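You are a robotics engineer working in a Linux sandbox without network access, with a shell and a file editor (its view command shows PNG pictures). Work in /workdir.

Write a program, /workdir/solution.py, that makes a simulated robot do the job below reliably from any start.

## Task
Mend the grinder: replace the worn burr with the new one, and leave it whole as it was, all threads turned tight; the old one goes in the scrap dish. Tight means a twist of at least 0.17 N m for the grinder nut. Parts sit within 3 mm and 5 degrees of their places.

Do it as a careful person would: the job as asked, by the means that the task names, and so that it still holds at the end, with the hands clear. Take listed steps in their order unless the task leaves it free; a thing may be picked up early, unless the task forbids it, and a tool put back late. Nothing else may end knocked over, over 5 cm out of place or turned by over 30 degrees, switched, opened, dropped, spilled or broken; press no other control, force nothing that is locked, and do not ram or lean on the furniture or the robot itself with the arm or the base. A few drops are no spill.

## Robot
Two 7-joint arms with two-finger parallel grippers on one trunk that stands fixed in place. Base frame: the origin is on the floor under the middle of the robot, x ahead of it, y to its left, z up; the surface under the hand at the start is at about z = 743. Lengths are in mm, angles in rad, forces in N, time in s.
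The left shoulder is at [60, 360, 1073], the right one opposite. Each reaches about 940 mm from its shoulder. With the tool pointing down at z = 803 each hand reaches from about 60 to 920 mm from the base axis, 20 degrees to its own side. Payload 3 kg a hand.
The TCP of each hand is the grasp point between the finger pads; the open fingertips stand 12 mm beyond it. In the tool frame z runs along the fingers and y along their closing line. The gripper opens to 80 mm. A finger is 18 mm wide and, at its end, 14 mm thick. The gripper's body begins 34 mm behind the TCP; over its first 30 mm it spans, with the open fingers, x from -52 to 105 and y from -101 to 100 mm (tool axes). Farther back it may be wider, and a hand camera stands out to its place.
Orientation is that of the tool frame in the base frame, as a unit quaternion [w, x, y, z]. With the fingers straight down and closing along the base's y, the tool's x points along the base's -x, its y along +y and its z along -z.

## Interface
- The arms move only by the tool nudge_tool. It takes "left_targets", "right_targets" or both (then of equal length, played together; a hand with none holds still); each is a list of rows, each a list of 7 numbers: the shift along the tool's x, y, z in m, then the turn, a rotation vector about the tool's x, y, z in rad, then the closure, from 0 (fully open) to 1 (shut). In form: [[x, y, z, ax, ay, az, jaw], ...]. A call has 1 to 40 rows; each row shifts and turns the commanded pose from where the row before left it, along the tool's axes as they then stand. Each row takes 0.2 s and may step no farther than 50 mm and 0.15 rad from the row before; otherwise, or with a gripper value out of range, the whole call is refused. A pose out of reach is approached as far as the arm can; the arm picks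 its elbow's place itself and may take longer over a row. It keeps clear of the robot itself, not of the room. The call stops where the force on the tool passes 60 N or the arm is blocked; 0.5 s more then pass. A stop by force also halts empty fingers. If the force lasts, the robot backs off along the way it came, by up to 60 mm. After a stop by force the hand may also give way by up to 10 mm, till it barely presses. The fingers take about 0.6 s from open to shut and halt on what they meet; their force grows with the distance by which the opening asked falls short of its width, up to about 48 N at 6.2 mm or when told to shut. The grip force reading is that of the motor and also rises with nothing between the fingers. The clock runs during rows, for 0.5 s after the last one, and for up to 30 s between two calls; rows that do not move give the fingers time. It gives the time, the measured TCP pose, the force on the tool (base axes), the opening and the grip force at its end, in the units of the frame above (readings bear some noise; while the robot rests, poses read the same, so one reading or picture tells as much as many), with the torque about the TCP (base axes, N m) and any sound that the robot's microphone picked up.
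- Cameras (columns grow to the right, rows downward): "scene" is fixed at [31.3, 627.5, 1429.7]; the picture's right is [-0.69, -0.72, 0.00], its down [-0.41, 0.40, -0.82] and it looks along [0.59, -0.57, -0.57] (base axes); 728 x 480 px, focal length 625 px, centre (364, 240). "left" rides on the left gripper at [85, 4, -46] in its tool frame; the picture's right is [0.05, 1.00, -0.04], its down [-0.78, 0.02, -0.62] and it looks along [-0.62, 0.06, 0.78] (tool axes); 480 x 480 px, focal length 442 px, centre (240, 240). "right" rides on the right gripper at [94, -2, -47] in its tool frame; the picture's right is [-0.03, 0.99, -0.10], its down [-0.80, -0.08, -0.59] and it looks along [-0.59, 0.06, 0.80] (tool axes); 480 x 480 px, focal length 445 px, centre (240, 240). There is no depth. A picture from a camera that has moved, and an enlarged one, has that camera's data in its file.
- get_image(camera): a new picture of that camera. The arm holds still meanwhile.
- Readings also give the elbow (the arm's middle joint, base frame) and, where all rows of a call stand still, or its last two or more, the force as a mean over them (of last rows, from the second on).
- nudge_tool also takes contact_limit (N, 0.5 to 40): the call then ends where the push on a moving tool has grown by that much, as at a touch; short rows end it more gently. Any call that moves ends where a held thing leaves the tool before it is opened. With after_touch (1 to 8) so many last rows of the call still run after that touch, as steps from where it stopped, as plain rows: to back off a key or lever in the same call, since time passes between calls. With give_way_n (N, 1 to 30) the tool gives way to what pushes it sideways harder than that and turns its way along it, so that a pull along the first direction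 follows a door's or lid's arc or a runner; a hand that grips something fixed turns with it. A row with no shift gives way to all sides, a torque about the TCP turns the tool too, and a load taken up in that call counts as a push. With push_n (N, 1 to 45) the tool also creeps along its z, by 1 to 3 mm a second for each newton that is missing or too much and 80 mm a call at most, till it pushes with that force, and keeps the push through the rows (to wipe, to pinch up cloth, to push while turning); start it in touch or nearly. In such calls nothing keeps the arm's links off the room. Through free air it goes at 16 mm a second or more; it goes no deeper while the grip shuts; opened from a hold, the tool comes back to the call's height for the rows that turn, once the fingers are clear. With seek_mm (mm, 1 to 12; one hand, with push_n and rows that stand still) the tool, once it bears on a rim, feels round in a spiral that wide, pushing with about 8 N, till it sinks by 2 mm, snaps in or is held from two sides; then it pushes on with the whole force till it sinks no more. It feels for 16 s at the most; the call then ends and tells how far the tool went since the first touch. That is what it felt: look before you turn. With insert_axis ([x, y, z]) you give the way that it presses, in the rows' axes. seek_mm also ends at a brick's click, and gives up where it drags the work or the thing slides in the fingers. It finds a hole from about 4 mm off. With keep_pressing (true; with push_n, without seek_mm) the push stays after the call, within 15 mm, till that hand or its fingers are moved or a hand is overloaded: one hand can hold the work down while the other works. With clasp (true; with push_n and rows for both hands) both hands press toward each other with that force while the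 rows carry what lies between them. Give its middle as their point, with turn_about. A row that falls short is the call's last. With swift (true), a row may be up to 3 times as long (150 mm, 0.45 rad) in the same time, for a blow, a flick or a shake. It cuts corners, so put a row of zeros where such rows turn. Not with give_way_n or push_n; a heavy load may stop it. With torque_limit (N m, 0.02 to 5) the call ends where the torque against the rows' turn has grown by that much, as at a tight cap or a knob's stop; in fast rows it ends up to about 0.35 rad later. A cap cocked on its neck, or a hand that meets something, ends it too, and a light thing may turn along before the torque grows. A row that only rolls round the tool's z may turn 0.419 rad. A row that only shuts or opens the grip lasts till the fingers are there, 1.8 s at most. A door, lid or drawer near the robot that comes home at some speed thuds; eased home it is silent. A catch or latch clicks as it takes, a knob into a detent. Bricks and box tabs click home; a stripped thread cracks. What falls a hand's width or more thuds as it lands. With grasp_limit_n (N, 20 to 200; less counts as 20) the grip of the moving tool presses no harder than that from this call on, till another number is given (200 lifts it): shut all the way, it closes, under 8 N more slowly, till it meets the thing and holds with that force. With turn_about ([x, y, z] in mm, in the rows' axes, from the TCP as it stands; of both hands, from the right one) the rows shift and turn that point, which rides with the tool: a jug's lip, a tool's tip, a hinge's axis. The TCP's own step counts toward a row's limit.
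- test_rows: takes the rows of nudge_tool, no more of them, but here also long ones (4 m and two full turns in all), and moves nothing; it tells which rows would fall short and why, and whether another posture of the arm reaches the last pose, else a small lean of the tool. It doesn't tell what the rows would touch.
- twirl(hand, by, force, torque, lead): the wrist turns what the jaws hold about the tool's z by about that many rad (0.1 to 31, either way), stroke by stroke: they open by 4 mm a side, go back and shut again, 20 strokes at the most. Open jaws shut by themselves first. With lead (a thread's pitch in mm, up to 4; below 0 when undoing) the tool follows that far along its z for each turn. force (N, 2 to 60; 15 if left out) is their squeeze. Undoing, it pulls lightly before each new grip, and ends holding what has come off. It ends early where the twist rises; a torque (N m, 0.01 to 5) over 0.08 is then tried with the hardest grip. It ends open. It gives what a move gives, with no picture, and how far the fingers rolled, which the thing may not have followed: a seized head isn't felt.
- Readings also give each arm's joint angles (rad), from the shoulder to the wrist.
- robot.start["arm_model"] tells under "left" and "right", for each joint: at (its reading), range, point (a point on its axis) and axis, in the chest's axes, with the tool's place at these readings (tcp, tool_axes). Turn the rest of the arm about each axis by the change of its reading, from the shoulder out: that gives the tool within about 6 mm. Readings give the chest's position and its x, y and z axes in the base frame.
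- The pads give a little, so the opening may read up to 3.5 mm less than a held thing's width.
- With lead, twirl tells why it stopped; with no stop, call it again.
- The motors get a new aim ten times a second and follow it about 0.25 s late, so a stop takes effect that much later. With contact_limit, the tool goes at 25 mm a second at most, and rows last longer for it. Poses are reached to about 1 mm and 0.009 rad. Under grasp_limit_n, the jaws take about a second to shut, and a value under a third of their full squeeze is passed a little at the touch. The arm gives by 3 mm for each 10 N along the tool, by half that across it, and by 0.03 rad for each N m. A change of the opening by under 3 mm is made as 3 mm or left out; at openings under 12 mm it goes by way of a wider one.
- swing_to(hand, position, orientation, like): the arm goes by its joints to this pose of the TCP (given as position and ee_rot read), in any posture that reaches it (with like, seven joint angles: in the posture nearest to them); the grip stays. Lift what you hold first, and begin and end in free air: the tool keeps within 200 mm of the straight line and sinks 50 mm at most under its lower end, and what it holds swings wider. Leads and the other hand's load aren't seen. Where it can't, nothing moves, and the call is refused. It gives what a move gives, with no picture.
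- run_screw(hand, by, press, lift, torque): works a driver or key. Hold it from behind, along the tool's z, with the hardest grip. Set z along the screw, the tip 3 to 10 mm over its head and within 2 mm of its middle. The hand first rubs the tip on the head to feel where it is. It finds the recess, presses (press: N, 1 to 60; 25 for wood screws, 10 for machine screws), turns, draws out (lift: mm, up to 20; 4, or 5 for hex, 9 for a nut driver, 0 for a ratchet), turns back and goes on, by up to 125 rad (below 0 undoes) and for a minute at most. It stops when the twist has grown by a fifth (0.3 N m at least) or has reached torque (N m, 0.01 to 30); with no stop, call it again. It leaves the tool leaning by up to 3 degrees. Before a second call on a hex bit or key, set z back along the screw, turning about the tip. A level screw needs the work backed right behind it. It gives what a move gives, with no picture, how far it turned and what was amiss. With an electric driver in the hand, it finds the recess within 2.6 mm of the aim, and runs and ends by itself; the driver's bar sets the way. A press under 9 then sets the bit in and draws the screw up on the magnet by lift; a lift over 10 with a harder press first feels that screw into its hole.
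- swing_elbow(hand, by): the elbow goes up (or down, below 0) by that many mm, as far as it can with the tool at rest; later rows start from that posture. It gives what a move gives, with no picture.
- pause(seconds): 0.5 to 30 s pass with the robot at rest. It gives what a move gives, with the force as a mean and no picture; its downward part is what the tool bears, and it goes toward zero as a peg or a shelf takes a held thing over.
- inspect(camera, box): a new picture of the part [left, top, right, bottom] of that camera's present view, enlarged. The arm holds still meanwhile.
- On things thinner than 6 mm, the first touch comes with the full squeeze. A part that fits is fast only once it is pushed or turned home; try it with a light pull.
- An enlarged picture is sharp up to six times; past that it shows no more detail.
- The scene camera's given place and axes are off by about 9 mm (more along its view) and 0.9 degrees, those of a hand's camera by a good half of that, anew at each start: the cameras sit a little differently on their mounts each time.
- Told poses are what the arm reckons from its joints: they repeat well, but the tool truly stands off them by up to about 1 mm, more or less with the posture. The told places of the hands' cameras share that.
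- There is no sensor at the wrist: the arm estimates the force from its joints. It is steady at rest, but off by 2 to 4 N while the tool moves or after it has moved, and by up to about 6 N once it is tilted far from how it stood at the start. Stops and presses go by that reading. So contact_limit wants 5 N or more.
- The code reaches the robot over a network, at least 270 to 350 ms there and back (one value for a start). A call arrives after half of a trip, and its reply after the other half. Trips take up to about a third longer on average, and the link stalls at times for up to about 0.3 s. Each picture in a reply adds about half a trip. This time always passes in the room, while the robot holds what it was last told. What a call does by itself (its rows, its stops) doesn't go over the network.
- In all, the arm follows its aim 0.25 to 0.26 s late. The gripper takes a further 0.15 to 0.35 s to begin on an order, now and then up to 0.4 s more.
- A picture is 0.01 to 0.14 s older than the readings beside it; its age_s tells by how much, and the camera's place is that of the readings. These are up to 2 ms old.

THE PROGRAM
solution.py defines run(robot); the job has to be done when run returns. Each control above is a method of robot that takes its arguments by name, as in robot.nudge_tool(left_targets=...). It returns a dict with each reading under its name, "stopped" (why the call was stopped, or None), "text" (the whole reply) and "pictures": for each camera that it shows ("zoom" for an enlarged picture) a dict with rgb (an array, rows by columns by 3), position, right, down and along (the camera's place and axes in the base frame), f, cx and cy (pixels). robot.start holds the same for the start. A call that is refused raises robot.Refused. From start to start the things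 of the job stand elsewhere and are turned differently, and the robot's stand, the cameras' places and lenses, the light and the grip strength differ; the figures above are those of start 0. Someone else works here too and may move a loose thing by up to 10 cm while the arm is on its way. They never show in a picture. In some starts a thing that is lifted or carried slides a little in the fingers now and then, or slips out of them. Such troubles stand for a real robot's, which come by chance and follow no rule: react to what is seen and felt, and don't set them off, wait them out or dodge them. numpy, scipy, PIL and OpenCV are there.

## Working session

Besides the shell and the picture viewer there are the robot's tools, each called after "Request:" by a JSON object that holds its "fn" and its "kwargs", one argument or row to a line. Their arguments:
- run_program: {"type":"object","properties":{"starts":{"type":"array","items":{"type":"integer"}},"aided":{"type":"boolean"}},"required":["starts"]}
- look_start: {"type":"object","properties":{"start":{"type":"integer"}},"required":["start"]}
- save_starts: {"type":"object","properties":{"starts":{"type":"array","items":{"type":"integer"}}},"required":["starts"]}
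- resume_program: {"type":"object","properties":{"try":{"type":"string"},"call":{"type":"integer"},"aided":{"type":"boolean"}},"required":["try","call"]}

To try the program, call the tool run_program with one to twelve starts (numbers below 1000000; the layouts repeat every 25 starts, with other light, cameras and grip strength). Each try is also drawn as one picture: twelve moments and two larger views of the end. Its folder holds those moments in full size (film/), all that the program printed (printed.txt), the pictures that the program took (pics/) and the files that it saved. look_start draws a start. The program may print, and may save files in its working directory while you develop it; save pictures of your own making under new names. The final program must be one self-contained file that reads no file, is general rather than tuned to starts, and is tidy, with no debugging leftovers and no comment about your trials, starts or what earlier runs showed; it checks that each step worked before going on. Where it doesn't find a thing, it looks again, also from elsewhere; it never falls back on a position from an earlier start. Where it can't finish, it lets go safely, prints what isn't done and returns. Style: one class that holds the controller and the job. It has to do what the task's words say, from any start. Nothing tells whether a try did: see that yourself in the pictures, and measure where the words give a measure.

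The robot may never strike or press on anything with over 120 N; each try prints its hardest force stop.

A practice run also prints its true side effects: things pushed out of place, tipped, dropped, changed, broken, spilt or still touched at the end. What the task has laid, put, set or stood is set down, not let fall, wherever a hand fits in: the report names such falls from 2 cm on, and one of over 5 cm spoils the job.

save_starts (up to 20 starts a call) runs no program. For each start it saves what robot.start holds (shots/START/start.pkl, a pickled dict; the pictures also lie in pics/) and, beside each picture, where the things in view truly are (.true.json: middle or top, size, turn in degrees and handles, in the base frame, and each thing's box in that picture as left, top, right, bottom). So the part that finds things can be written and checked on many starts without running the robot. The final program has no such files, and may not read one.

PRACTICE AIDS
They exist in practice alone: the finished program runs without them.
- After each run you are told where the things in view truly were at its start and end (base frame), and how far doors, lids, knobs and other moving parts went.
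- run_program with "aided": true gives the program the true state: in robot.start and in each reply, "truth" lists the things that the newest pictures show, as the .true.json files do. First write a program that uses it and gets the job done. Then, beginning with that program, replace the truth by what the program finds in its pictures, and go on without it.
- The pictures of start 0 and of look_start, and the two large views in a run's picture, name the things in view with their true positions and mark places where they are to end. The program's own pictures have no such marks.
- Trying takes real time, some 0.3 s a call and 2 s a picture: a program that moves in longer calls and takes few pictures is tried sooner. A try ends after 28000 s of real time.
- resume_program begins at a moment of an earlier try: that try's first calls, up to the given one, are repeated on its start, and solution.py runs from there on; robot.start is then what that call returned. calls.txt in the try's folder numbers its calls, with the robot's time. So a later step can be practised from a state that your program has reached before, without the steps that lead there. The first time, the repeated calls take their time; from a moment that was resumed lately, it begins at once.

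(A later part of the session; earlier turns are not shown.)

```bash
cd /workdir && cat src/50_finding.py src/60_handling.py
```

```text
    # ---------------------------------------------------------------- finding things

    def view_pose(self, target, distance, turn, dip):
        heading = self.from_shoulder('right', target)[0] + turn * DEG
        eye = distance * self.eye_axes[:, 2] + self.eye_at
        return pose(target - tool_axes(heading, dip * DEG) @ eye, heading, dip * DEG)

    def look_at(self, target, distance, turns=(180,), dips=(60, 70, 80, 90)):
        """Look at a point from the first of the given sides that the arm reaches with ease."""
        poses = [self.view_pose(target, distance, turn, dip) for turn in turns for dip in dips]
        for view_pose in sorted(poses, key=lambda view_pose: max(self.strain(view_pose), 3)):
            if self.travel(view_pose):
                return self.look()
        return None

    def survey(self, places):
        for place in places:
            view = self.look_at(np.array([*place, self.table]), 490)
            if view:
                yield view

    def whole_grinder(self, base):
        return [self.part(kind, base + UP * SEAT[kind] * self.scale) for kind in ('foot', 'barrel', 'head', 'nut')]

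    def tiles(self, view, size):
        """The middles of the squares of the table in which a view shows anything at all."""
        gaps, shown = self.unfold(view, view.gaps.min(0))
        busy = (inset(~(shown & (gaps < 2) & self.top)) < 0.6 * size)[::size // CELL, ::size // CELL]
        return [np.array([*place, self.table]) for place in MAP[::size // CELL, ::size // CELL][busy]]

    def tint_of(self, view, part):
        pixels, inside, _ = self.project(view, self.skin(part))
        x, y = pixels[inside].astype(int).T
        return np.median(view.tint[y, x], 0) - self.table_tint if inside.any() else np.full(2, np.inf)

    def has_colour(self, view, name, part):
        low, high = TINTS[name]
        tint = self.tint_of(view, part)
        return low < tint.min() and tint.max() < high

    def glimpse(self, view, build):
        """Search a whole view for the parts that build puts at a place: likely finds, with their agreement."""
        matches = [(*self.sweep(view, build(tile), square(44, 4)), tile) for tile in self.tiles(view, 80)]
        finds = []
        for _, shift, tile in sorted(matches, key=lambda match: -match[0])[:5]:
            parts = build(tile + shift)
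            self.fit([view], parts, [4, 3, 2, 2])
            finds.append((self.agreement(view, parts), parts))
        return finds

    def calibrate(self, base, far_views):
        """Look at the grinder from several sides. That gives its place and size, the height of the table,
        and how the camera truly sits on the hand."""
        parts, views = self.whole_grinder(base), []
        for height, distance, turns, dips in ((90, 340, (180,), (90,)), (125, 190, (345,), (90,)),
                                              (125, 190, (230,), (90,)), (125, 190, (115,), (90,)),
                                              (90, 245, (60, 45), (8, 25))):
            view = self.look_at(parts[0].base + UP * height, distance, turns, dips)
            if view:
                match, view.error = self.sweep(view, parts, square(44, 2))
                if match < 0.4:
                    return False
                views.append(view)
        near = len(views)
        for view in far_views:
            match, error = self.sweep(view, parts, square(30, 2))
            if match > 0.55:
                views.append(SimpleNamespace(**{**vars(view), 'error': error}))
        self.fit(views, parts, [16, 14, 12, 10, 8, 6, 5, 4, 3, 3, 2, 2, 2],
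                 shift=(15, 15, 10), play=(0.5, 0.5, 0.3), calibrate=True)
        if near < 4 or any(self.agreement(view, parts) < 0.4 or np.abs(view.error).max() > 2 for view in views[:near]):
            (self.eye_at, self.eye_axes), self.scale = self.mount, 1.
            return False
        self.table = parts[0].base[2]
        self.things = {part.kind: part for part in parts}
        self.things['worn burr'] = self.part('burr', parts[0].base + UP * SEAT['burr'] * self.scale)
        return True

    def get_bearings(self):
        """Find the table, the grinder and the dishes."""
        for places in (SURVEY, WIDER_SURVEY + SURVEY, SURVEY[::-1] + WIDER_SURVEY):
            views = list(self.survey(places))
            self.map_table(views)
            finds = [(agreement, parts) for view in views for agreement, parts in self.glimpse(view, self.whole_grinder)
                     if self.has_colour(view, 'barrel', parts[1]) and inset(~self.top)[cells(parts[0].base)] < 20]
            if finds:
                parts = max(finds, key=lambda find: find[0])[1]
                self.things = {part.kind: part for part in parts}
                if self.calibrate(parts[0].base, views):
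                    self.map_table(views)
                    self.spot_dishes(views)
                    return
        raise RuntimeError('the grinder was not found')

    def seat_error(self, part):
        """How far a part is from its place in the grinder: sideways and upward."""
        offset = part.base - self.things['foot'].base
        return np.hypot(*offset[:2]), offset[2] - SEAT[part.kind] * self.scale

    def on_shaft(self, part):
        return np.linalg.norm((self.middle(part) - self.things['foot'].base)[:2]) < 14

    def seated(self, part):
        sideways, upward = self.seat_error(part)
        return sideways < 3.5 and abs(upward) < 3 and part.axis[2] > np.cos(5 * DEG)

    def stack(self):
        return [part for part in self.things.values() if self.on_shaft(part)]

    def spot(self, view, parts, radius=30, **freedom):
        """Find parts in a view near where they are thought to be, and note their place."""
        screens = [self.carried(self.here())] if self.held else []
        rough = self.sweep(view, parts, square(radius, 2))[1]
        away = 2 * unit((parts[0].base - self.camera(view)[0]) * (1 - UP))
        trials = []
        for shift in (0, rough, rough - away, rough + away):
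            trial = [self.part(part.kind, part.base + shift, part.axis) for part in parts]
            self.fit([view], trial, [6, 4, 3, 2, 2], screens=screens, **freedom)
            trials.append((self.agreement(view, trial, screens), trial))
        agreement, best = max(trials, key=RATING)
        if agreement < SEEN:
            return False
        for part, found in zip(parts, best):
            part.base, part.axis = found.base, found.axis
        return True

    def view_of(self, part):
        """A near view of a part: from where the hand is, if that will do."""
        at, axes = self.measured('right')
        sight = (self.middle(part) - at) @ axes - self.eye_at
        distance = 230 + 0.5 * part.shape.height
        if np.linalg.norm(sight) < distance + 40 and unit(sight) @ self.eye_axes[:, 2] > np.cos(16 * DEG):
            return self.look()
        turn = np.clip((self.here()[3] - self.from_shoulder('right', part.base)[0]) / DEG, 100, 260)
        return self.look_at(self.middle(part), distance, (turn, 180), (85, 95)) or self.look()

    def find_stack(self):
        """Find the foot and what is on its shaft."""
        foot, stack = self.things['foot'], self.stack()
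        if self.spot(self.view_of(foot), stack, 60, play=(0.7, 0.7, 0.3)):
            return

        def build(base):
            return [self.part(part.kind, part.base - foot.base + base, part.axis) for part in stack]

        for view in self.survey([foot.base[:2]] + SURVEY):
            agreement, found = max(self.glimpse(view, build), key=lambda find: find[0], default=(0, None))
            if agreement > 0.5:
                for part, place in zip(stack, found):
                    part.base = place.base
                if self.spot(self.view_of(foot), stack, play=(0.7, 0.7, 0.3)):
                    return
        raise RuntimeError('the grinder no longer stands in view')

    def find_dish(self, name):
        """Look closely where a dish was last seen, and then all over the table."""
        views = self.survey(SURVEY[::-1] + WIDER_SURVEY)
        while True:
            for turns in ((100, 60), (180, 140)):
                if name in self.dishes:
                    view = self.look_at(self.dishes.pop(name).middle, 340, turns)
                    if view and name in self.spot_dishes([view]):
                        return self.dishes[name]
            view = next(views, None)
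            if not view:
                raise RuntimeError(f'the {name} was not found')
            if name in self.spot_dishes([view]):
                return self.dishes[name]

    def resting(self, kind, place, axis):
        """A part that rests on the table or in a dish, with its middle over a place."""
        part = self.part(kind, place, axis)
        part.base[:2] += (place - self.middle(part))[:2]
        part.base[2] += self.floor_under(place) - self.skin(part)[:, 2].min()
        return part

    def guesses(self, name, view, places, radius):
        """The likeliest ways in which a part rests near one of the places or on the shaft, best first."""
        kind, foot = name.split()[-1], self.things['foot']
        others = list(self.things.values())
        trials = []
        for place in places:
            shifts = square(radius, 3)
            for other in others:
                shifts = shifts[np.linalg.norm((place + shifts - self.middle(other))[:, :2], axis=1) > 25]
            for axis in [UP, -UP, *compass(np.arange(0, 360, 20) * DEG)] if len(shifts) else []:
                match, shift = self.sweep(view, [self.resting(kind, place, axis)], shifts)
                trials.append((match, self.resting(kind, place + shift, axis)))
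        parts = [part for _, part in sorted(trials, key=lambda trial: -trial[0])[:12]]
        for axis in (UP, -UP):
            part = self.resting(kind, foot.base, axis)
            lifts = np.arange(SEAT[kind], 164, 2.)[:, None, None] * UP * self.scale
            part.base += self.sweep(view, [part], (lifts + square(6, 2)).reshape(-1, 3))[1]
            parts.append(part)
        rated = []
        for part in parts:
            self.fit([view], [part], [5, 4, 3, 2, 2], shift=(10, 10, 1), tilt=0.15, screens=others)
            if self.has_colour(view, name, part):
                rated.append((self.agreement(view, [part], others), part))
        return sorted(rated, key=lambda guess: -guess[0])

    def confirm(self, name, guess):
        """Look at a guess closely from two sides, and note how the part lies if it is there."""
        middle, others = self.middle(guess), list(self.things.values())
        distance = 170 + guess.shape.height
        views = [self.look_at(middle, distance, (turn,), (85, 95)) for turn in (120, 240)]
        views = [view for view in views if view]
        rated = []
        for view in views:
            for _, part in self.guesses(name, view, [middle], 24)[:4]:
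                for trial in (part, self.part(part.kind, 2 * self.middle(part) - part.base, -part.axis)):
                    self.fit(views, [trial], [12, 9, 6, 4, 3, 2, 2], shift=(10, 10, 5), tilt=0.2, screens=others)
                    rated.append((np.mean([self.agreement(view, [trial], others) for view in views]), trial))
        agreement, part = max(rated, key=lambda trial: trial[0], default=(0, None))
        if agreement > 0.55:
            self.spot_dishes(views)
            self.things[name] = part
            del self.lost[name]
        return name in self.things

    def hunt(self, name):
        """Search for a part that is not where it was thought to be: there first, then all over the table."""
        for view in self.survey([self.lost[name][:2]] + SURVEY + WIDER_SURVEY):
            self.spot_dishes([view])
            tried = []
            for agreement, guess in self.guesses(name, view, self.tiles(view, 90), 48):
                middle = self.middle(guess)
                if agreement > 0.55 and len(tried) < 2 and all(np.linalg.norm(middle - old) > 30 for old in tried):
                    if self.confirm(name, guess):
                        return
                    tried.append(middle)
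        raise RuntimeError(f'the {name} was not found')

    def find(self, name):
        """Look where a part is now."""
        if name in self.things:
            part = self.things[name]
            view = self.view_of(part)
            if self.on_shaft(part):
                others = [other for other in self.stack() if other is not part]
                seen = (self.spot(view, self.stack(), play=(0.7, 0.7, 1.5))
                        and self.agreement(view, [part], others) > 0.45)
            else:
                self.spot_dishes([view])
                seen = self.spot(view, [part])
            if not seen:
                self.lost[name] = self.middle(self.things.pop(name))
        if name in self.lost:
            self.find_stack()
            self.hunt(name)
        return self.things[name]

    # ---------------------------------------------------------------- handling parts

    def carried(self, hand_pose):
        """Where the held part would be with the hand at a pose."""
        axes = tool_axes(*hand_pose[3:])
        return self.part(self.held.kind, hand_pose[:3] + axes @ self.held.base, axes @ self.held.axis)

    def check_hold(self):
        if 'left the tool' in (self.state['stopped'] or '') or self.state['right_opening'] < 0.6 * self.held.width:
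            name, self.held = self.held.name, None
            self.lost[name] = self.measured('right')[0]
            raise LookupError(f'the {name} slipped out of the fingers')

    def width(self, part):
        return 2 * part.shape.radius * self.scale

    @staticmethod
    def rest_cost(name, lean):
        """How bad it is to let a part go at a lean: upright is best, and on its side is half way there."""
        lean = np.arccos(np.cos(lean)) / DEG
        rests = {0: 0, 90: 5, 180: 0 if name == 'worn burr' else 10}
        nearest = min(rests, key=lambda rest: abs(rest - lean))
        return rests[nearest] + (abs(lean - nearest) / 13) ** 2

    def grasps(self, name, dips, without=()):
        """Poses in which the fingers fit round a part, each with a cost."""
        part = self.things[name]
        near, far = (self.heights(margin, (name, *without)) for margin in (4, 14))
        on_end = abs(part.axis[2]) > np.cos(15 * DEG)
        slack = {'burr': 12, 'nut': 4}.get(part.kind, 8) if on_end else 8
        for level, extra in [(GRASP[part.kind], 0)] + [(80, 1)] * (part.kind == 'barrel'):
            point = part.base + part.axis * self.scale * (level if part.axis[2] > -0.5 else part.shape.height - level)
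            for dip in dips:
                headings = self.headings(point, dip)
                if not on_end:
                    along = np.arctan2(part.axis[1], part.axis[0]) + np.pi * np.arange(-1, 4)
                    headings = along[(along > headings[0]) & (along < headings[-1])]
                for heading in headings:
                    grasp = pose(point, heading, dip)
                    way_in = [hand_points(backed(grasp, back), self.width(part) + 12) for back in (0, 7, 15, 40, 75)]
                    lift = max(0, 2.5 - self.clearance(np.concatenate(way_in), near))
                    palm = way_in[0][2 * len(FINGER):] + UP * lift
                    if lift <= slack and self.distance_to(part, palm).min() > 1.5:
                        grasp[2] += lift
                        crowded = self.clearance(palm, far) < 3
                        yield self.strain(grasp) + 0.25 * lift + crowded + extra, grasp

    def pick(self, name, dips, cost=lambda grasp: 0):
        """Take hold of a part in the best way that fits. Tells whether there was one."""
        part = self.things[name]
        options = sorted(((own + cost(grasp), grasp) for own, grasp in self.grasps(name, dips)), key=RATING)
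        self.opening['right'] = min(self.width(part) + 12, FULL_OPENING)
        for _, grasp in options[:12]:
            if self.travel(backed(grasp), then=[grasp]):
                self.close_on(name, grasp)
                return True
        return False

    def close_on(self, name, grasp):
        """From just before a grasp: look once more, go in and shut the fingers."""
        part = self.things[name]
        before = self.middle(part)
        if self.on_shaft(part):
            seen = self.spot(self.look(), self.stack(), 16, play=(0.7, 0.7, 0))
        else:
            seen = self.spot(self.look(), [part], 16)
        moved = self.middle(part) - before
        if not seen or np.linalg.norm(moved) > 6:
            raise LookupError(f'the {name} is not where it was')
        grasp = shifted(grasp, moved)
        self.go(backed(grasp, 22 + part.shape.radius), speed=60)
        if self.creep(grasp) > 2 and self.creep(grasp) > 3:
            raise LookupError(f'the hand met something on its way to the {name}')
        width = self.grip(0)
        if not 0.7 * self.width(part) < width < self.width(part) + 4:
            raise LookupError(f'the fingers missed the {name}')
        at, axes = self.measured('right')
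        base, axis = (part.base - at) @ axes, part.axis @ axes
        self.held = SimpleNamespace(name=name, kind=part.kind, width=width,
                                    base=base * (1, 0, 1), axis=unit(axis * (1, 0, 1)))
        del self.things[name]

    def let_go(self, part):
        """Open the fingers, note where the part should have come to rest, and draw back."""
        name, self.held = self.held.name, None
        self.things[name] = part
        self.grip(self.width(part) + 12)
        self.go(backed(self.here()), speed=70)

    def over_shaft(self, height, heading, dip):
        """The pose that has the middle of the held part's underside on the shaft's axis, at a height."""
        return pose(self.things['foot'].base + UP * height - tool_axes(heading, dip) @ self.held.base, heading, dip)

    def shaft_top(self):
        return SHAPES['foot'].height * self.scale

    def lift_off(self):
        """Draw the held part straight up, till it is well clear of the shaft."""
        start = self.here()
        rise = self.table + self.shaft_top() + 28 - self.skin(self.carried(start))[:, 2].min()
        self.go(shifted(start, UP * max(rise, 0)), speed=60)

    def free_spots(self):
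        """Places on the bare table where a part is in nobody's way, each with a cost."""
        foot = self.things['foot'].base
        edge, room = inset(self.top), inset(self.heights(2) <= self.ground + 4)
        offsets = MAP - foot[:2]
        behind, beside = offsets @ -compass(self.lane)[:2], np.abs(offsets @ compass(self.lane + 90 * DEG)[:2])
        tall = self.held.kind == 'barrel'
        in_lane = (behind > 0) & (behind < (400 if tall else 230)) & (beside < (170 if tall else 150))
        reach = self.from_shoulder('right', MAP)[1]
        cost = (np.linalg.norm(MAP - self.here()[:2], axis=2) / 150 + np.maximum(0, 140 - edge) / 30
                + np.maximum(0, 115 - room) / 30 + np.maximum(0, np.abs(reach - 560) - 120) / 25 + 8 * in_lane
                + 4 * (behind < 40) + 4 * (np.linalg.norm(offsets, axis=2) < 180))
        cost[(edge < 55) | (room < 55)] = np.inf
        cost, places = cost[::15, ::15].ravel(), MAP[::15, ::15].reshape(-1, 2)
        return [(cost[i], np.array([*places[i], self.table])) for i in np.argsort(cost)[:10] if np.isfinite(cost[i])]

    def releases(self, spots):
        """Poses from which the held part can be set down on one of the spots, each with a cost."""
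        near, far = self.heights(4), self.heights(14)
        start, name = self.here(), self.held.name
        leans = {dip: np.arccos(np.clip(self.carried(pose(UP, 0, dip)).axis[2], -1, 1)) for dip in [start[4], *ALL_DIPS]}
        for dip in sorted(leans, key=lambda dip: self.rest_cost(name, leans[dip]))[:8]:
            for spot_cost, spot in spots:
                for heading in self.headings(spot, dip, 20):
                    release = pose(spot, heading, dip)
                    part = self.carried(release)
                    release[:3] += self.resting(part.kind, spot, part.axis).base - part.base
                    points = hand_points(release, self.width(part) + 12)
                    way_out = np.r_[points, points + backed(release)[:3] - release[:3]]
                    drop = max(0, 2 - self.clearance(way_out, near))
                    if drop < 10:
                        release[2] += drop
                        awkward = part.axis @ compass(self.from_shoulder('right', spot)[0] + 45 * DEG) > 0.6
                        yield (spot_cost + self.rest_cost(name, leans[dip]) + self.strain(release) + 0.4 * drop
                               + 2 * (self.clearance(way_out + UP * drop, far) < 1) + 4 * awkward
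                               + abs(heading - start[3]) / 4), release

    def set_down(self, spots):
        """Carry the held part to the best of the spots and lower it till it rests there."""
        for _, release in sorted(self.releases(spots), key=RATING)[:8]:
            if self.travel(shifted(release, UP * 28), then=[release]):
                if self.creep(shifted(release, -UP * 2), limit=7) > 6:
                    self.creep(shifted(release, -UP * 2), limit=7)
                part = self.carried(self.here())
                axis = unit(part.axis * (UP if abs(part.axis[2]) > 0.7 else 1 - UP))
                return self.let_go(self.resting(part.kind, self.middle(part), axis))
        raise LookupError(f'there is no room to set the {self.held.name} down')

    def hover(self, heading):
        """Bring the held part over the shaft, upright. Gives the dip at which the hand can go down from there."""
        dip = self.here()[4]
        low_dip = min(dip, SHAFT_DIPS[self.held.kind][-1])
        seat = self.over_shaft(SEAT[self.held.kind] * self.scale, heading, low_dip)
        if not self.travel(self.over_shaft(self.shaft_top() + 28, heading, dip), then=[seat]):
            raise LookupError('the shaft is out of reach')
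        if dip > 80 * DEG and not self.spot(self.look(), self.stack(), 16, play=(0.7, 0.7, 0)):
            raise LookupError('the grinder is not where it was')
        return low_dip

    def slide_on(self):
        """Lower the held part down the shaft into its place, feeling round where it catches."""
        kind, foot = self.held.kind, self.things['foot']
        heading = self.from_shoulder('right', foot.base)[0] + np.pi if kind == 'head' else self.side_heading()
        dip, seat = self.hover(heading), SEAT[kind] * self.scale
        threaded = self.over_shaft(self.shaft_top() - 25, heading, self.here()[4])
        if not self.feel_down(threaded, 1.8 if kind == 'head' else 5):
            raise LookupError(f'the {self.held.name} does not go onto the shaft')
        if kind != 'head':
            self.creep(self.over_shaft(seat + 40, heading, dip), limit=12)
        part = self.carried(self.here())
        sag = part.base[2] - self.skin(part)[:, 2].min()
        self.feel_down(self.over_shaft(seat + sag - 2.5, heading, dip), 1.8)
        self.let_go(self.part(kind, foot.base + UP * seat))

    def feel_down(self, goal, spread):
        """Lower the hand; where its load catches, lift it a little and try beside. Tells whether it got down."""
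        if self.creep(goal, limit=8) < 6:
            return True
        for offset in [0 * UP, *spread * compass(goal[3] + np.array([0, 180, 90, 270]) * DEG), 0 * UP]:
            above, aim = shifted(self.here(), UP * 3), shifted(goal, offset)
            self.go(above, np.r_[aim[:2], above[2], aim[3:]], speed=25)
            if self.creep(aim, limit=8) < 6:
                return True
        return False

    def side_heading(self):
        """The heading in which the right hand best gets at the bottom of the shaft."""
        foot = self.things['foot'].base
        heights = self.heights(8, [name for name, part in self.things.items() if self.on_shaft(part)])

        def cost(heading):
            low = pose(foot + UP * 36, heading, SHAFT_DIPS['burr'][0])
            points = np.concatenate([hand_points(backed(low, back), FULL_OPENING) for back in (0, 40, BACK_OFF)])
            return self.strain(low) + max(0, 4 - self.clearance(points, heights))

        return min(self.headings(foot, SHAFT_DIPS['burr'][0], 5), key=cost)
```

```bash
cd /workdir && cat src/70_nut.py src/80_job.py src/99_run.py; cat dev/tail.py dev/build.sh
```

```text
    # ---------------------------------------------------------------- the nut

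    def steady(self):
        """Take the barrel's waist with the left hand and press the grinder onto the table."""
        barrel = self.things['barrel']
        waist = barrel.base + UP * GRASP['barrel'] * self.scale
        aside = self.view_pose(waist, 300, 60, 40)
        if not self.travel(aside) or not self.spot(self.look(), self.stack(), 16, play=(0.7, 0.7, 0)):
            raise LookupError('the grinder is not where it was')
        heights = self.heights(8, [name for name, part in self.things.items() if self.on_shaft(part)], 'left')

        def cost(hold):
            points = np.concatenate([hand_points(backed(hold, back), FULL_OPENING) for back in (0, 30, 60, 90)])
            return self.strain(hold, 'left') + max(0, 13 - self.clearance(points, heights)) + 10 * hold[4]

        bearing = self.from_shoulder('left', waist)[0]
        holds = [pose(waist, bearing - turn * DEG, dip * DEG) for turn in range(30, 111, 8) for dip in (3, 8)]
        self.opening['left'] = FULL_OPENING
        for hold in sorted(holds, key=cost)[:6]:
            if self.travel(backed(hold, 90), 'left', then=[hold]):
                break
        else:
            raise RuntimeError('the left hand cannot reach the grinder')
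        self.steadying = backed(hold, 90)
        if not self.spot(self.look(), self.stack(), 6, play=(0.7, 0.7, 0)):
            raise LookupError('the grinder is not where it was')
        hold[:2] = barrel.base[:2]
        self.steadying = hold
        self.go(backed(hold, 50), hand='left', speed=60)
        if self.creep(hold, hand='left') > 3 and self.creep(hold, hand='left') > 3:
            raise LookupError('the left hand met something on its way to the barrel')
        if self.grip(0, 'left') < 0.6 * self.width(barrel):
            raise LookupError('the left hand missed the barrel')
        down = (-UP @ self.aim['left'][1]).round(3).tolist()
        self.nudge('left', [[0.] * 6 + [1.]] * 10, push_n=24, insert_axis=down, keep_pressing=True)

    def stop_steadying(self):
        """The fingers open while they still press down, so that they cannot drag the grinder along."""
        if self.steadying is not None:
            self.grip(self.state['left_opening'] + 8, 'left')
            self.aim['left'] = self.measured('left')
            self.grip(FULL_OPENING, 'left')
            self.go(shifted(backed(self.here('left'), 90), UP * 15), hand='left', speed=70)
            self.steadying = None
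            self.travel(REST['left'], 'left')

    def roll(self, angle, opening, sink=0., rows=4):
        """Rows that turn the right hand about its own axis; a positive angle tightens."""
        return [[0., 0., round(sink / rows / 1000, 4), 0., 0., round(angle / rows, 4), 1 - opening / FULL_OPENING]] * rows

    def new_grip(self, heading):
        """Rows that open the fingers, turn them to a heading, and shut them on the nut again."""
        nut, start = self.things['nut'], self.here()
        loose = self.width(nut) + 10
        return (self.roll(0, loose, rows=1) * bool(self.opening['right'] < loose - 1)
                + self.roll(start[3] - heading, loose, start[2] - nut.base[2] - GRASP['nut']) + self.roll(0, 0, rows=1))

    def work_nut(self, rows):
        if self.nudge('right', rows):
            raise LookupError(f"turning the nut was stopped: {self.state['stopped']}")
        if self.state['right_opening'] < 0.6 * self.width(self.things['nut']):
            raise LookupError('the fingers missed the nut')

    def nut_comes_up(self, hold):
        """After a light pull: whether the nut has risen with the hand, and follows a longer pull too."""
        if self.aim['right'][0][2] - self.measured('right')[0][2] < 1.5:
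            self.work_nut(self.roll(0, 0, -4, 2))
            if self.aim['right'][0][2] - self.measured('right')[0][2] < 2:
                self.held = hold
                del self.things['nut']
        return self.held is not None

    def unscrew(self):
        """Undo the nut stroke by stroke, till it comes up with the fingers."""
        self.steady()
        nut = self.things['nut']
        first = self.steadying[3] + 2 * np.pi - STROKE / 2
        grasp = pose(nut.base + UP * GRASP['nut'], first)
        self.opening['right'] = self.width(nut) + 12
        if not self.travel(backed(grasp), then=[grasp]):
            raise LookupError('the right hand cannot reach the nut')
        self.close_on('nut', grasp)
        hold, self.held, self.things['nut'], self.tight = self.held, None, nut, False
        rise = PITCH * self.scale * STROKE / (2 * np.pi)
        rows = []
        for _ in range(60):
            self.work_nut(rows + self.roll(-STROKE, 0, -rise) + self.roll(0, 0, -3, 1))
            if self.nut_comes_up(hold):
                return
            nut.base[2] = min(nut.base[2] + rise, self.table + self.shaft_top())
            rows = self.new_grip(first)
        raise LookupError('the nut does not come off')

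    def screw_on(self):
        """Set the held nut on the shaft and turn it under a light push, till it has caught the thread."""
        first = self.steadying[3] + 2 * np.pi + STROKE / 2
        dip = self.hover(first)
        self.creep(self.over_shaft(self.shaft_top() + 18, first, dip))
        if not self.feel_down(self.over_shaft(self.shaft_top() - 4, first, dip), 1):
            raise LookupError('the nut does not go onto the shaft')
        hold, self.held = self.held, None
        self.things['nut'] = self.part('nut', self.things['foot'].base + UP * (self.shaft_top() - 1.5))
        stroke = self.roll(0, 0, 2.5, 1) + self.roll(STROKE, 0)
        self.work_nut(stroke)
        for _ in range(3):
            for _ in range(4):
                self.work_nut(self.new_grip(first) + stroke)
            self.work_nut(self.new_grip(first) + self.roll(0, 0, -3, 1))
            if self.aim['right'][0][2] - self.measured('right')[0][2] > 1.5:
                return self.tighten(first)
        self.nut_comes_up(hold)
        raise LookupError('the nut has not caught the thread')

    def tighten(self, first):
        """Run the nut down and turn it tight. The twist is what the torque falls by as the fingers open."""
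        nut, head = self.things['nut'], self.things['head']
        lowest = head.base[2] + head.shape.height * self.scale
        twists = [0.]
        while not self.tight:
            if len(twists) > 60:
                raise LookupError('the nut does not get tight')
            stroke = np.clip((FULL_TWIST - twists[-1]) / TWIST_RATE, 0.15, STROKE)
            sink = PITCH * self.scale * stroke / (2 * np.pi)
            self.work_nut(self.new_grip(first) + self.roll(stroke, 0, sink))
            nut.base[2] = max(lowest, nut.base[2] - sink)
            loaded = self.state['right_ft_torque'][2]
            self.grip(self.width(nut) + 10)
            twists.append(self.state['right_ft_torque'][2] - loaded)
            self.tight = min(twists[-3:]) >= TIGHT
        self.go(backed(self.here()), speed=70)

    # ---------------------------------------------------------------- the job

    def upright(self, part):
        return part.axis[2] > np.cos(6 * DEG)

    def take_off(self, name):
        """Take a part off the shaft."""
        part = self.things[name]
        if name == 'nut':
            self.unscrew()
        elif not self.pick(name, SHAFT_DIPS[part.kind], lambda grasp: 4 * grasp[4]):
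            raise LookupError(f'the hand does not get at the {name}')
        self.lift_off()

    def take_up(self, name):
        """Take a loose part so that it can be set down as nearly upright as may be."""
        part = self.things[name]
        dips = ALL_DIPS[ALL_DIPS > (0 if name == 'barrel' else 30 * DEG)]

        def cost(grasp):
            lean = np.arctan2(part.axis @ compass(grasp[3]), part.axis[2])
            return min(self.rest_cost(name, lean + dip - grasp[4]) for dip in dips)

        if not self.pick(name, ALL_DIPS, cost):
            raise LookupError(f'the hand does not get at the {name}')

    def lay_aside(self, name):
        if self.on_shaft(self.find(name)):
            self.take_off(name)
            self.set_down(self.free_spots())
            self.stop_steadying()
            return False
        return True

    def scrap(self, name):
        self.find_dish('scrap dish')
        part = self.find(name)
        dish = self.dishes['scrap dish']
        if self.scrapped and self.depth_in(dish, self.middle(part)) > 20:
            return True
        self.scrapped = False
        if self.on_shaft(part):
            self.take_off(name)
        else:
            self.take_up(name)
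        self.set_down([(0, dish.middle)])
        self.scrapped = True
        return False

    def put_on(self, name):
        if name in self.things and not self.on_shaft(self.things[name]):
            self.find_stack()
        part = self.find(name)
        if self.on_shaft(part):
            if self.seated(part) and (name != 'nut' or self.tight):
                return True
            self.take_off(name)
            self.set_down(self.free_spots())
            return False
        if name == 'nut' and self.upright(part):
            self.steady()
        dips = BURR_DIPS if part.kind == 'burr' else SHAFT_DIPS[part.kind]
        if not self.upright(part) or not self.pick(name, dips, lambda grasp: 4 * grasp[4]):
            self.stop_steadying()
            self.take_up(name)
            self.set_down(self.free_spots())
        elif name == 'nut':
            self.screw_on()
            self.stop_steadying()
        else:
            self.slide_on()
        return False

    def recover(self):
        """After a miss: put down what is held, and draw both hands back."""
        if self.held:
            if self.on_shaft(self.carried(self.here())):
                self.lift_off()
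            self.set_down(self.free_spots())
        else:
            self.grip(max(self.state['right_opening'] + 12, 40))
            if self.here()[2] < self.table + 200:
                self.creep(backed(self.here(), 45), limit=20)
        self.stop_steadying()

    def persist(self, step, name):
        """Repeat a step till looking shows that it is done."""
        missed = False
        for _ in range(14):
            try:
                if missed:
                    self.recover()
                missed = False
                if step(name):
                    return
            except (LookupError, self.robot.Refused) as miss:
                print(f'Trying again: {miss}.')
                missed = True
        raise RuntimeError('it did not work in several tries')

    def prepare(self, name):
        """Find everything, the spare part too, before anything is taken apart."""
        self.go(REST['left'], hand='left')
        self.get_bearings()
        self.find_dish('scrap dish')
        self.lost[name] = self.find_dish('spares dish').middle
        self.hunt(name)
        return True

    def withdraw(self):
        """Let go of whatever is held, and take both hands clear of the work."""
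        for _ in range(4):
            try:
                self.recover()
                self.travel(REST['right'])
                return
            except (LookupError, self.robot.Refused) as miss:
                print(f'While drawing back: {miss}.')

    def mend(self):
        steps = [(self.prepare, 'new burr'), (self.lay_aside, 'nut'), (self.lay_aside, 'head'),
                 (self.lay_aside, 'barrel'), (self.scrap, 'worn burr'), (self.put_on, 'new burr'),
                 (self.put_on, 'barrel'), (self.put_on, 'head'), (self.put_on, 'nut'), (self.scrap, 'worn burr')]
        try:
            while steps:
                self.persist(*steps[0])
                del steps[0]
        except RuntimeError as trouble:
            left = ', '.join(f"{step.__name__.replace('_', ' ')} the {name}" for step, name in steps)
            print(f'Giving up: {trouble}. Not done: {left}.')
        self.withdraw()


def run(robot):
    GrinderMender(robot).mend()

# ======================================================================= development hooks
import pickle, time, traceback, sys, copy
TRUE = {'foot': 'grinder foot', 'barrel': 'grinder barrel', 'head': 'grinder head', 'nut': 'grinder nut', 'worn burr': 'worn burr', 'new burr': 'burr'}
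np.set_printoptions(suppress=True, linewidth=250, precision=1, floatmode='fixed')
class Spy:
    def __init__(s, robot): s._r = robot; s.start = robot.start; s.Refused = robot.Refused; s.n = 0; s.m = None; s.T = {}; s.t = 0; s.take(robot.start)
    def take(s, r):
        s.t = r.get('time_s', s.t)
        for t in r.get('truth') or []:
            o = s.T.get(t['name']); s.T[t['name']] = t
            if s.m and o and 'centre' in t and 'leaf' not in t['name'] and (np.abs(np.subtract(o['centre'], t['centre'])).max() > 1.5 or abs(o['tilt'] - t['tilt']) > 2):
                s.m.log('    TRUE', t['name'], t['centre'], 'tilt', t['tilt'], 'yaw', t['yaw'])
    def __getattr__(s, name):
        def call(**kw):
            r = getattr(s._r, name)(**kw); s.n += 1; s.take(r); return r
        return call
class Dev(GrinderMender):
    def __init__(s, robot):
        s.f = open('log.txt', 'w'); spy = Spy(robot); super().__init__(spy); spy.m = s; s.saves = {}
    def log(s, *a): print(f'#{s.robot.n} {s.robot.t:.0f}s', *a, file=s.f, flush=True)
    def nudge(s, h, rows, **o):
        who = [f.name for f in traceback.extract_stack()[-5:-1] if f.name != 'wrap']
        try: return super().nudge(h, rows, **o)
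        finally:
            r = s.state; p = s.measured(h)[0]
            extra = [l[:150] for l in r['text'].split('\n') if not l.startswith(('left_', 'right_', 'time_s', 'chest')) and l != r['stopped'] and 'joints allow' not in l]
            s.log('      .', '>'.join(who[-2:]), h[0], len(rows), p - UP * s.table, (s.here(h)[3:] / DEG).round().astype(int), 'e', p - s.aim[h][0], 'F', np.array(r[h + '_ft_force']), 'Tz', r[h + '_ft_torque'][2], 'op', r[h + '_opening'], 'J', np.array(r[h + '_joint angles']), 'STOP ' + r['stopped'][:90] if r['stopped'] else '', *extra)
    def err(s, name):
        t = s.robot.T.get(TRUE[name]); p = s.things.get(name)
        if p is None: return f'{name}: none'
        return f"{name} {s.middle(p)} tilt {np.degrees(np.arccos(np.clip(p.axis[2],-1,1))):.0f}" + (f" err {s.middle(p) - t['centre']} truetilt {t['tilt']}" if t else '')
    def agreement(s, *a):
        r = super().agreement(*a); s.last = max(getattr(s, 'last', 0), r); return r
    def spot(s, view, parts, *a, **k):
        s.last = 0; ok = super().spot(view, parts, *a, **k)
        s.log('    spot', ok, round(s.last, 2), ' | '.join(s.err(n) for n, p in s.things.items() if any(p is q for q in (parts[0], parts[-1])))); return ok
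    def grip(s, *a, **k):
        before = s.state['right_ft_torque'][2]; r = super().grip(*a, **k)
        if traceback.extract_stack()[-2].name == 'tighten':
            T = s.robot.T; s.log('    twist', round(s.state['right_ft_torque'][2] - before, 2), 'left', s.state['left_ft_force'][2], *[T[n]['yaw'] for n in ('grinder nut', 'grinder foot') if n in T])
        return r
    def in_reach(s, path, hand='right'):
        ok = super().in_reach(path, hand)
        if not ok: s.log('    not in reach', hand, path[-1][:3], path[-1][3:] / DEG)
        return ok
    def snapshot(s):
        s.saves[s.robot.n] = copy.deepcopy({k: v for k, v in vars(s).items() if k not in ('robot', 'f', 'saves', 'state')})
def hook(name):
    fn = getattr(GrinderMender, name)
    def wrap(s, *a, **k):
        label = [x for x in a if isinstance(x, str)]
        if name in ('prepare', 'lay_aside', 'scrap', 'put_on'): s.snapshot(); s.log('==', name, *label)
        try: r = fn(s, *a, **k)
        except Exception as e: s.log('  !!', name, *label, repr(e)); raise
        s.log('  ', name, *label, '->', s.err(label[0]) if name in ('find', 'confirm') else r if isinstance(r, (bool, list)) else ''); return r
    wrap.__name__ = name; setattr(Dev, name, wrap)
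for _n in 'prepare lay_aside scrap put_on tighten calibrate find confirm hunt pick set_down slide_on steady unscrew screw_on recover spot_dishes find_stack'.split(): hook(_n)
def run(robot):
    m = Dev(robot); t0 = time.time()
    try:
        if 'RESUME' in globals(): RESUME(m)
        else: m.mend()
    except Exception: m.log(traceback.format_exc()); print(traceback.format_exc()[-600:])
    finally:
        m.log('END scale', m.scale, 'table', m.table, 'eye', m.eye_at - m.mount[0], 'real', time.time() - t0); m.snapshot()
        pickle.dump(dict(saves=m.saves, start=robot.start), open('state.pkl', 'wb'))
#!/bin/sh
cd /workdir
if [ "$1" = final ]; then cat src/[0-9]*.py > solution.py; else cat src/[0-8]*.py dev/tail.py $1 > solution.py; fi
python -m py_compile solution.py && wc -l solution.py
```

```bash
cd /workdir && cat dev/cal.py dev/off.py dev/sub.py dev/lg.py dev/keep.sh; cat dev/fake.py; ls; ls runs 2>/dev/null | tail -5
```

```text
import sys; sys.path.insert(0,'/workdir/dev')
from off import *
def cal(run,ims=None):
    m,V=restore(run,0); ks=list(pictures(run)); far=[V(k) for k in ks[:4]]; near=[V(k) for k in ks[4:9]]; it=iter(near)
    m.look_at=lambda *a: next(it); m.map_table(far)
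    finds=[(a,p) for v in far for a,p in m.glimpse(v,m.whole_grinder) if m.has_colour(v,'barrel',p[1]) and S.inset(~m.top)[S.cells(p[0].base)]<20]
    a,p=max(finds,key=S.RATING); wrong=max([b for b,q in finds if np.linalg.norm(q[0].base-p[0].base)>40],default=0)
    fit=m.fit; got={}
    def f(views,parts,*x,**k):
        fit(views,parts,*x,**k); got['s']=f"ag {np.array([m.agreement(v,parts) for v in near])} err {np.array([np.abs(v.error).max() for v in views]).round(1)} eye {(m.eye_at-m.mount[0]).round(1)} sc {m.scale:.3f} z {parts[0].base[2]:.1f} "+str(np.array([m.middle(q)[2]-parts[0].base[2]-m.scale*(S.SEAT[q.kind]+q.shape.height/2) for q in parts[1:]]).round(1))
        if ims is not None: ims[:]=[draw(m,v,parts,420) for v in near]
    m.fit=f; ok=m.calibrate(p[0].base,far); print(run[-7:],f'{a:.2f}/{wrong:.2f}',ok,got.get('s'))
if __name__=='__main__':
    ims=[]
    for r in sys.argv[1:]: cal(r,ims)
    cv2.imwrite('/tmp/m.png',sheet(ims[1:],4))
"""offline helpers: load the sections as a module, replay logged pictures"""
import sys,glob,pickle,types,time,cv2,numpy as np
sys.path.insert(0,'/workdir/dev')
from show import sheet
S=types.ModuleType('S'); src=''.join(open(f).read() for f in sorted(glob.glob('/workdir/src/[0-8]*.py'))); open('/tmp/S.py','w').write(src); exec(compile(src,'/tmp/S.py','exec'),S.__dict__)
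np.set_printoptions(suppress=True,linewidth=200,precision=2)
NAMES={'foot':'grinder foot','barrel':'grinder barrel','head':'grinder head','nut':'grinder nut','burr':'worn burr'}
def pic(e):
    p=dict(e['pic']); p['rgb']=cv2.imdecode(p['rgb'],1)[...,::-1]; return p
def mender(d,s=None):
    st=dict(d['start'])
    if 'pictures' not in st: st['pictures']=pickle.load(open(f'/workdir/shots/{s}/start.pkl','rb'))['pictures']
    return S.GrinderMender(types.SimpleNamespace(start=st))
def view(m,e):
    p=pic(e); v=m.digest(p); v.im=np.ascontiguousarray(p['rgb'][...,::-1]); return v
def draw(m,v,parts,size=400,crop=True):
    P,n,_=m.outline(v,parts); uv,ins,_=m.project(v,P)
    if not ins.any(): return cv2.resize(v.im,(size,size))
    uv,n=uv[ins],n[ins]; g=m.nearest_edges(v,uv,n,1.5)[1]
    c=(uv.max(0)+uv.min(0))/2; z=size/(np.ptp(uv,axis=0).max()+30)
    if not crop: c=np.array([240,240]); z=size/480
    im=cv2.warpAffine(v.im,np.array([[z,0,size/2-z*c[0]],[0,z,size/2-z*c[1]]]),(size,size),flags=cv2.INTER_CUBIC)
    for p,k in zip(uv,g): cv2.circle(im,tuple(np.round((p-c)*z+size/2).astype(int)),1,(0,255,0) if k else (0,0,255),-1)
    return im
def calibrated(s):
    d=pickle.load(open(f'/workdir/data/a{s}.pkl','rb')); L=d['log']; f=L[4]['truth']['grinder foot']
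    m=mender(d,s); V=[view(m,e) for e in L]
    P=[m.part(n,np.r_[f['centre'][:2],m.table+S.SEAT[n]]) for n in ('foot','barrel','head','nut')]; W=[]
    for v in V[:11]:
        sc,e=m.sweep(v,P,S.square(40,2))
        if sc>0.5: v.error=e; W.append(v)
    m.fit(W,P,[16,14,12,10,8,6,5,4,3,3,2,2,2],shift=(15,15,10),play=(.5,.5,.3),calibrate=True)
    return m,V,L,P
import json,os
def folder(run): return run if os.path.isdir(run) else f'/workdir/runs/{run}'
def pictures(run):
    """call number -> picture file"""
    d=folder(run); calls=[int(l.split()[0]) for l in open(d+'/calls.txt') if 'get_image' in l]
    files=sorted((f for f in glob.glob(d+'/pics/*_right.png') if '000_' not in f),key=lambda f:int(os.path.basename(f).split('_')[0]))
    return dict(sorted(zip(calls[::-1],files[::-1])))
def load(f):
    p={k:np.array(v) if isinstance(v,list) else v for k,v in json.load(open(f[:-4]+'.json')).items()}; p['rgb']=cv2.imread(f)[...,::-1]; return p
def restore(run,call):
    """the mender as it was at the last snapshot before a call, and a function giving views by call number"""
    d=pickle.load(open(folder(run)+'/state.pkl','rb')); m=S.GrinderMender(types.SimpleNamespace(start=d['start']))
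    ks=[k for k in d['saves'] if k<=call]
    if ks: vars(m).update(d['saves'][max(ks)])
    P=pictures(run)
    def V(n):
        p=load(P[n]); v=m.digest(p); v.im=np.ascontiguousarray(p['rgb'][...,::-1]); return v
    return m,V
def sub(p,a,b):
    import glob
    p=glob.glob(f'/workdir/src/{p}*.py')[0] if isinstance(p,str) and p[:2].isdigit() else p
    s=open(p).read(); assert s.count(a)==1,(p,s.count(a),a); open(p,'w').write(s.replace(a,b))
def method(name,new):
    """replace a whole method of the class (with decorator) by new text"""
    import glob,re
    for p in glob.glob('/workdir/src/*.py'):
        s=open(p).read(); m=re.search(r'^(    @staticmethod\n)?    def '+name+r'\(.*?(?=^    def |^    @|^    # ---|\Z)',s,re.S|re.M)
        if m: open(p,'w').write(s[:m.start()]+(new.strip('\n')+'\n\n' if new.strip() else '')+s[m.end():]); return
    raise KeyError(name)
import sys,re
# lg.py run [from to] [-v]: log digest
a=[x for x in sys.argv[1:] if x[0]!='-']; lo,hi=(int(a[1]),int(a[2])) if len(a)>1 else (0,1e9)
for l in open(f'/workdir/runs/{a[0]}/log.txt'):
    m=re.match(r'#(\d+)',l)
    if m and not lo<=int(m[1])<=hi: continue
    if ' . ' in l and '-v' not in sys.argv and 'STOP' not in l and 'heard' not in l: continue
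    if 'spot_dishes' in l: continue
    l=re.sub(r'(?<=\d)\.0\b','',re.sub(r'\[ +','[',re.sub(r' +',' ',l.rstrip())))
    if '-j' not in sys.argv: l=re.sub(r' J \[.*?\]','',l)
    print(l.replace('stopped in ','').replace('the force on the tool changed by as much as was asked','force').replace('grinder ','').replace(' (right hand)','')[:210])
#!/bin/sh
# keep.sh 025 : copy a run's logs and pictures to data/
cd /workdir; for d in runs/$1_start*; do s=${d##*start}; mkdir -p data/r$1/$s; cp -r $d/pics $d/calls.txt $d/log.txt $d/state.pkl $d/printed.txt data/r$1/$s/ 2>/dev/null; done
"""planner smoke test: ideal robot, no pictures"""
import sys,json; sys.path.insert(0,'/workdir/dev')
from off import *
from scipy.spatial.transform import Rotation
DEG=S.DEG;UP=S.UP
class Fake:
    class Refused(Exception): pass
    def __init__(s,st):
        s.start=st; s.s={k:v for k,v in st.items() if k!='pictures'}; s.s['text']=''; s.s['stopped']=None; s.P={}
        for h in ('left','right'):
            w,x,y,z=st[h+'_ee_rot']; s.P[h]=[np.array(st[h+'_position'],float),Rotation.from_quat([x,y,z,w]).as_matrix(),np.pi*S.SIDE[h]]
    def test_rows(s,**k):
        assert len(list(k.values())[0])<=40,len(list(k.values())[0]); return dict(text='ok')
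    def pause(s,**k): return s.s
    def nudge_tool(s,**k):
        h='left' if 'left_targets' in k else 'right'; rows=k[h+'_targets']; p,R,hd=s.P[h]; assert 1<=len(rows)<=40; json.dumps(k)
        for r in rows:
            assert np.linalg.norm(r[:3])<=.05 and np.linalg.norm(r[3:6])<=(.419 if r[3]==r[4]==0 else .15) and 0<=r[6]<=1,r
            p=p+R@r[:3]*1000; R=R@S.rotation(r[3:6]); a=np.arctan2(R[0,1],-R[1,1]); hd+=(a-hd+np.pi)%(2*np.pi)-np.pi
        s.P[h]=[p,R,hd]; q=Rotation.from_matrix(R).as_quat(); b=np.arctan2(p[1]+360*S.SIDE[h],p[0]-60)
        s.s=dict(s.s); s.s.update({h+'_position':p,h+'_ee_rot':[q[3],*q[:3]],h+'_joint angles':[0]*6+[np.pi-S.SIDE[h]*(hd-b)],'time_s':s.s['time_s']+.2*len(rows)+.85})
        m=s.m; near=min(m.things.values(),key=lambda t:np.linalg.norm(t.base+t.axis*S.GRASP.get(t.kind,999)-p),default=None)
        s.s[h+'_opening']=max(80*(1-rows[-1][6]),m.held.width if m.held and h=='right' else m.width(near) if near else 0)
        s.s['right_ft_torque']=[0,0,-.5*('torque_limit' in k and p[2]<m.table+152*m.scale+15)]
        return s.s
class M(S.GrinderMender):
    def look(s): return types.SimpleNamespace()
    def spot(s,*a,**k): return True
    def agreement(s,*a): return 1
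    def spot_dishes(s,v): return list(s.dishes)
    def hunt(s,name): s.things[name]=s.truth.pop(name); del s.lost[name]
    def rel(s,g): return f"h{(g[3]-s.from_shoulder('right',g)[0])/DEG:.0f} d{g[4]/DEG:.0f} z{g[2]-s.table:.0f} s{s.strain(g):.1f}"
    def close_on(s,name,g): s.out.append(f"P {name[:4]} "+s.rel(g)); super().close_on(name,g)
    def let_go(s,part):
        if not s.on_shaft(part): s.out.append(f"R {(part.base-s.things['foot'].base)[:2].astype(int)} "+s.rel(s.here())+f" t{np.degrees(np.arccos(s.carried(s.here()).axis[2].clip(-1,1))):.0f}")
        super().let_go(part)
    def get_bearings(s): pass
def world(n):
    T={}
    for f in glob.glob(f'/workdir/shots/{n}/pics/*.true.json')+glob.glob(f'/workdir/shots/{n+25}/pics/*.true.json'):
        for t in json.load(open(f))['things']: T[t['name']]=t
    r=Fake(pickle.load(open(f'/workdir/shots/{n}/start.pkl','rb'))); m=r.m=M(r); f=T['grinder foot']; m.out=[]
    m.table=f['foot_top_z'][0]; m.scale=f['size'][2]/161; G=np.r_[f['centre'][:2],m.table]
    m.things={p.kind:p for p in m.whole_grinder(G)}; m.things['worn burr']=m.part('burr',G+UP*21*m.scale)
    m.truth={'new burr':m.part('burr',np.r_[T['burr']['centre'][:2],m.table+4])}
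    T.setdefault('scrap dish',dict(centre=G+[110,110,0],size=[98,103],yaw=0))
    for k in ('scrap dish','spares dish'): m.dishes[k]=types.SimpleNamespace(middle=np.r_[T[k]['centre'][:2],m.table],half=np.array(T[k]['size'][:2])/2+2,angle=T[k]['yaw']*DEG)
    L=T.get('grinder leaflet') or T.get('box leaflet') or dict(yaw=-90,centre=[max(800,G[0]+120,T['scrap dish']['centre'][0]+90)+100,0],size=[0,200])
    nn=S.compass((L['yaw']+90)*DEG)[:2]; beyond=S.MAP@nn-(nn@L['centre'][:2]-L['size'][1]/2)
    m.ground=np.clip(1.5*beyond,0,290).astype(np.float32); m.top=(beyond<5)&(beyond>-490)&(S.MAP[...,1]<280)&(S.MAP[...,1]>-700)
    return m
if __name__=='__main__':
    for n in eval(sys.argv[1]):
        m=world(n); t=time.time(); m.mend(); print(n,m.things['foot'].base[:2],f"sim {m.state['time_s']:.0f} cpu {time.time()-t:.0f}",' | '.join(m.out))
__pycache__
data
dev
pics
runs
shots
solution.py
src
start0
025_start4
025_start5
025_start7
025_start8
025_start9
```

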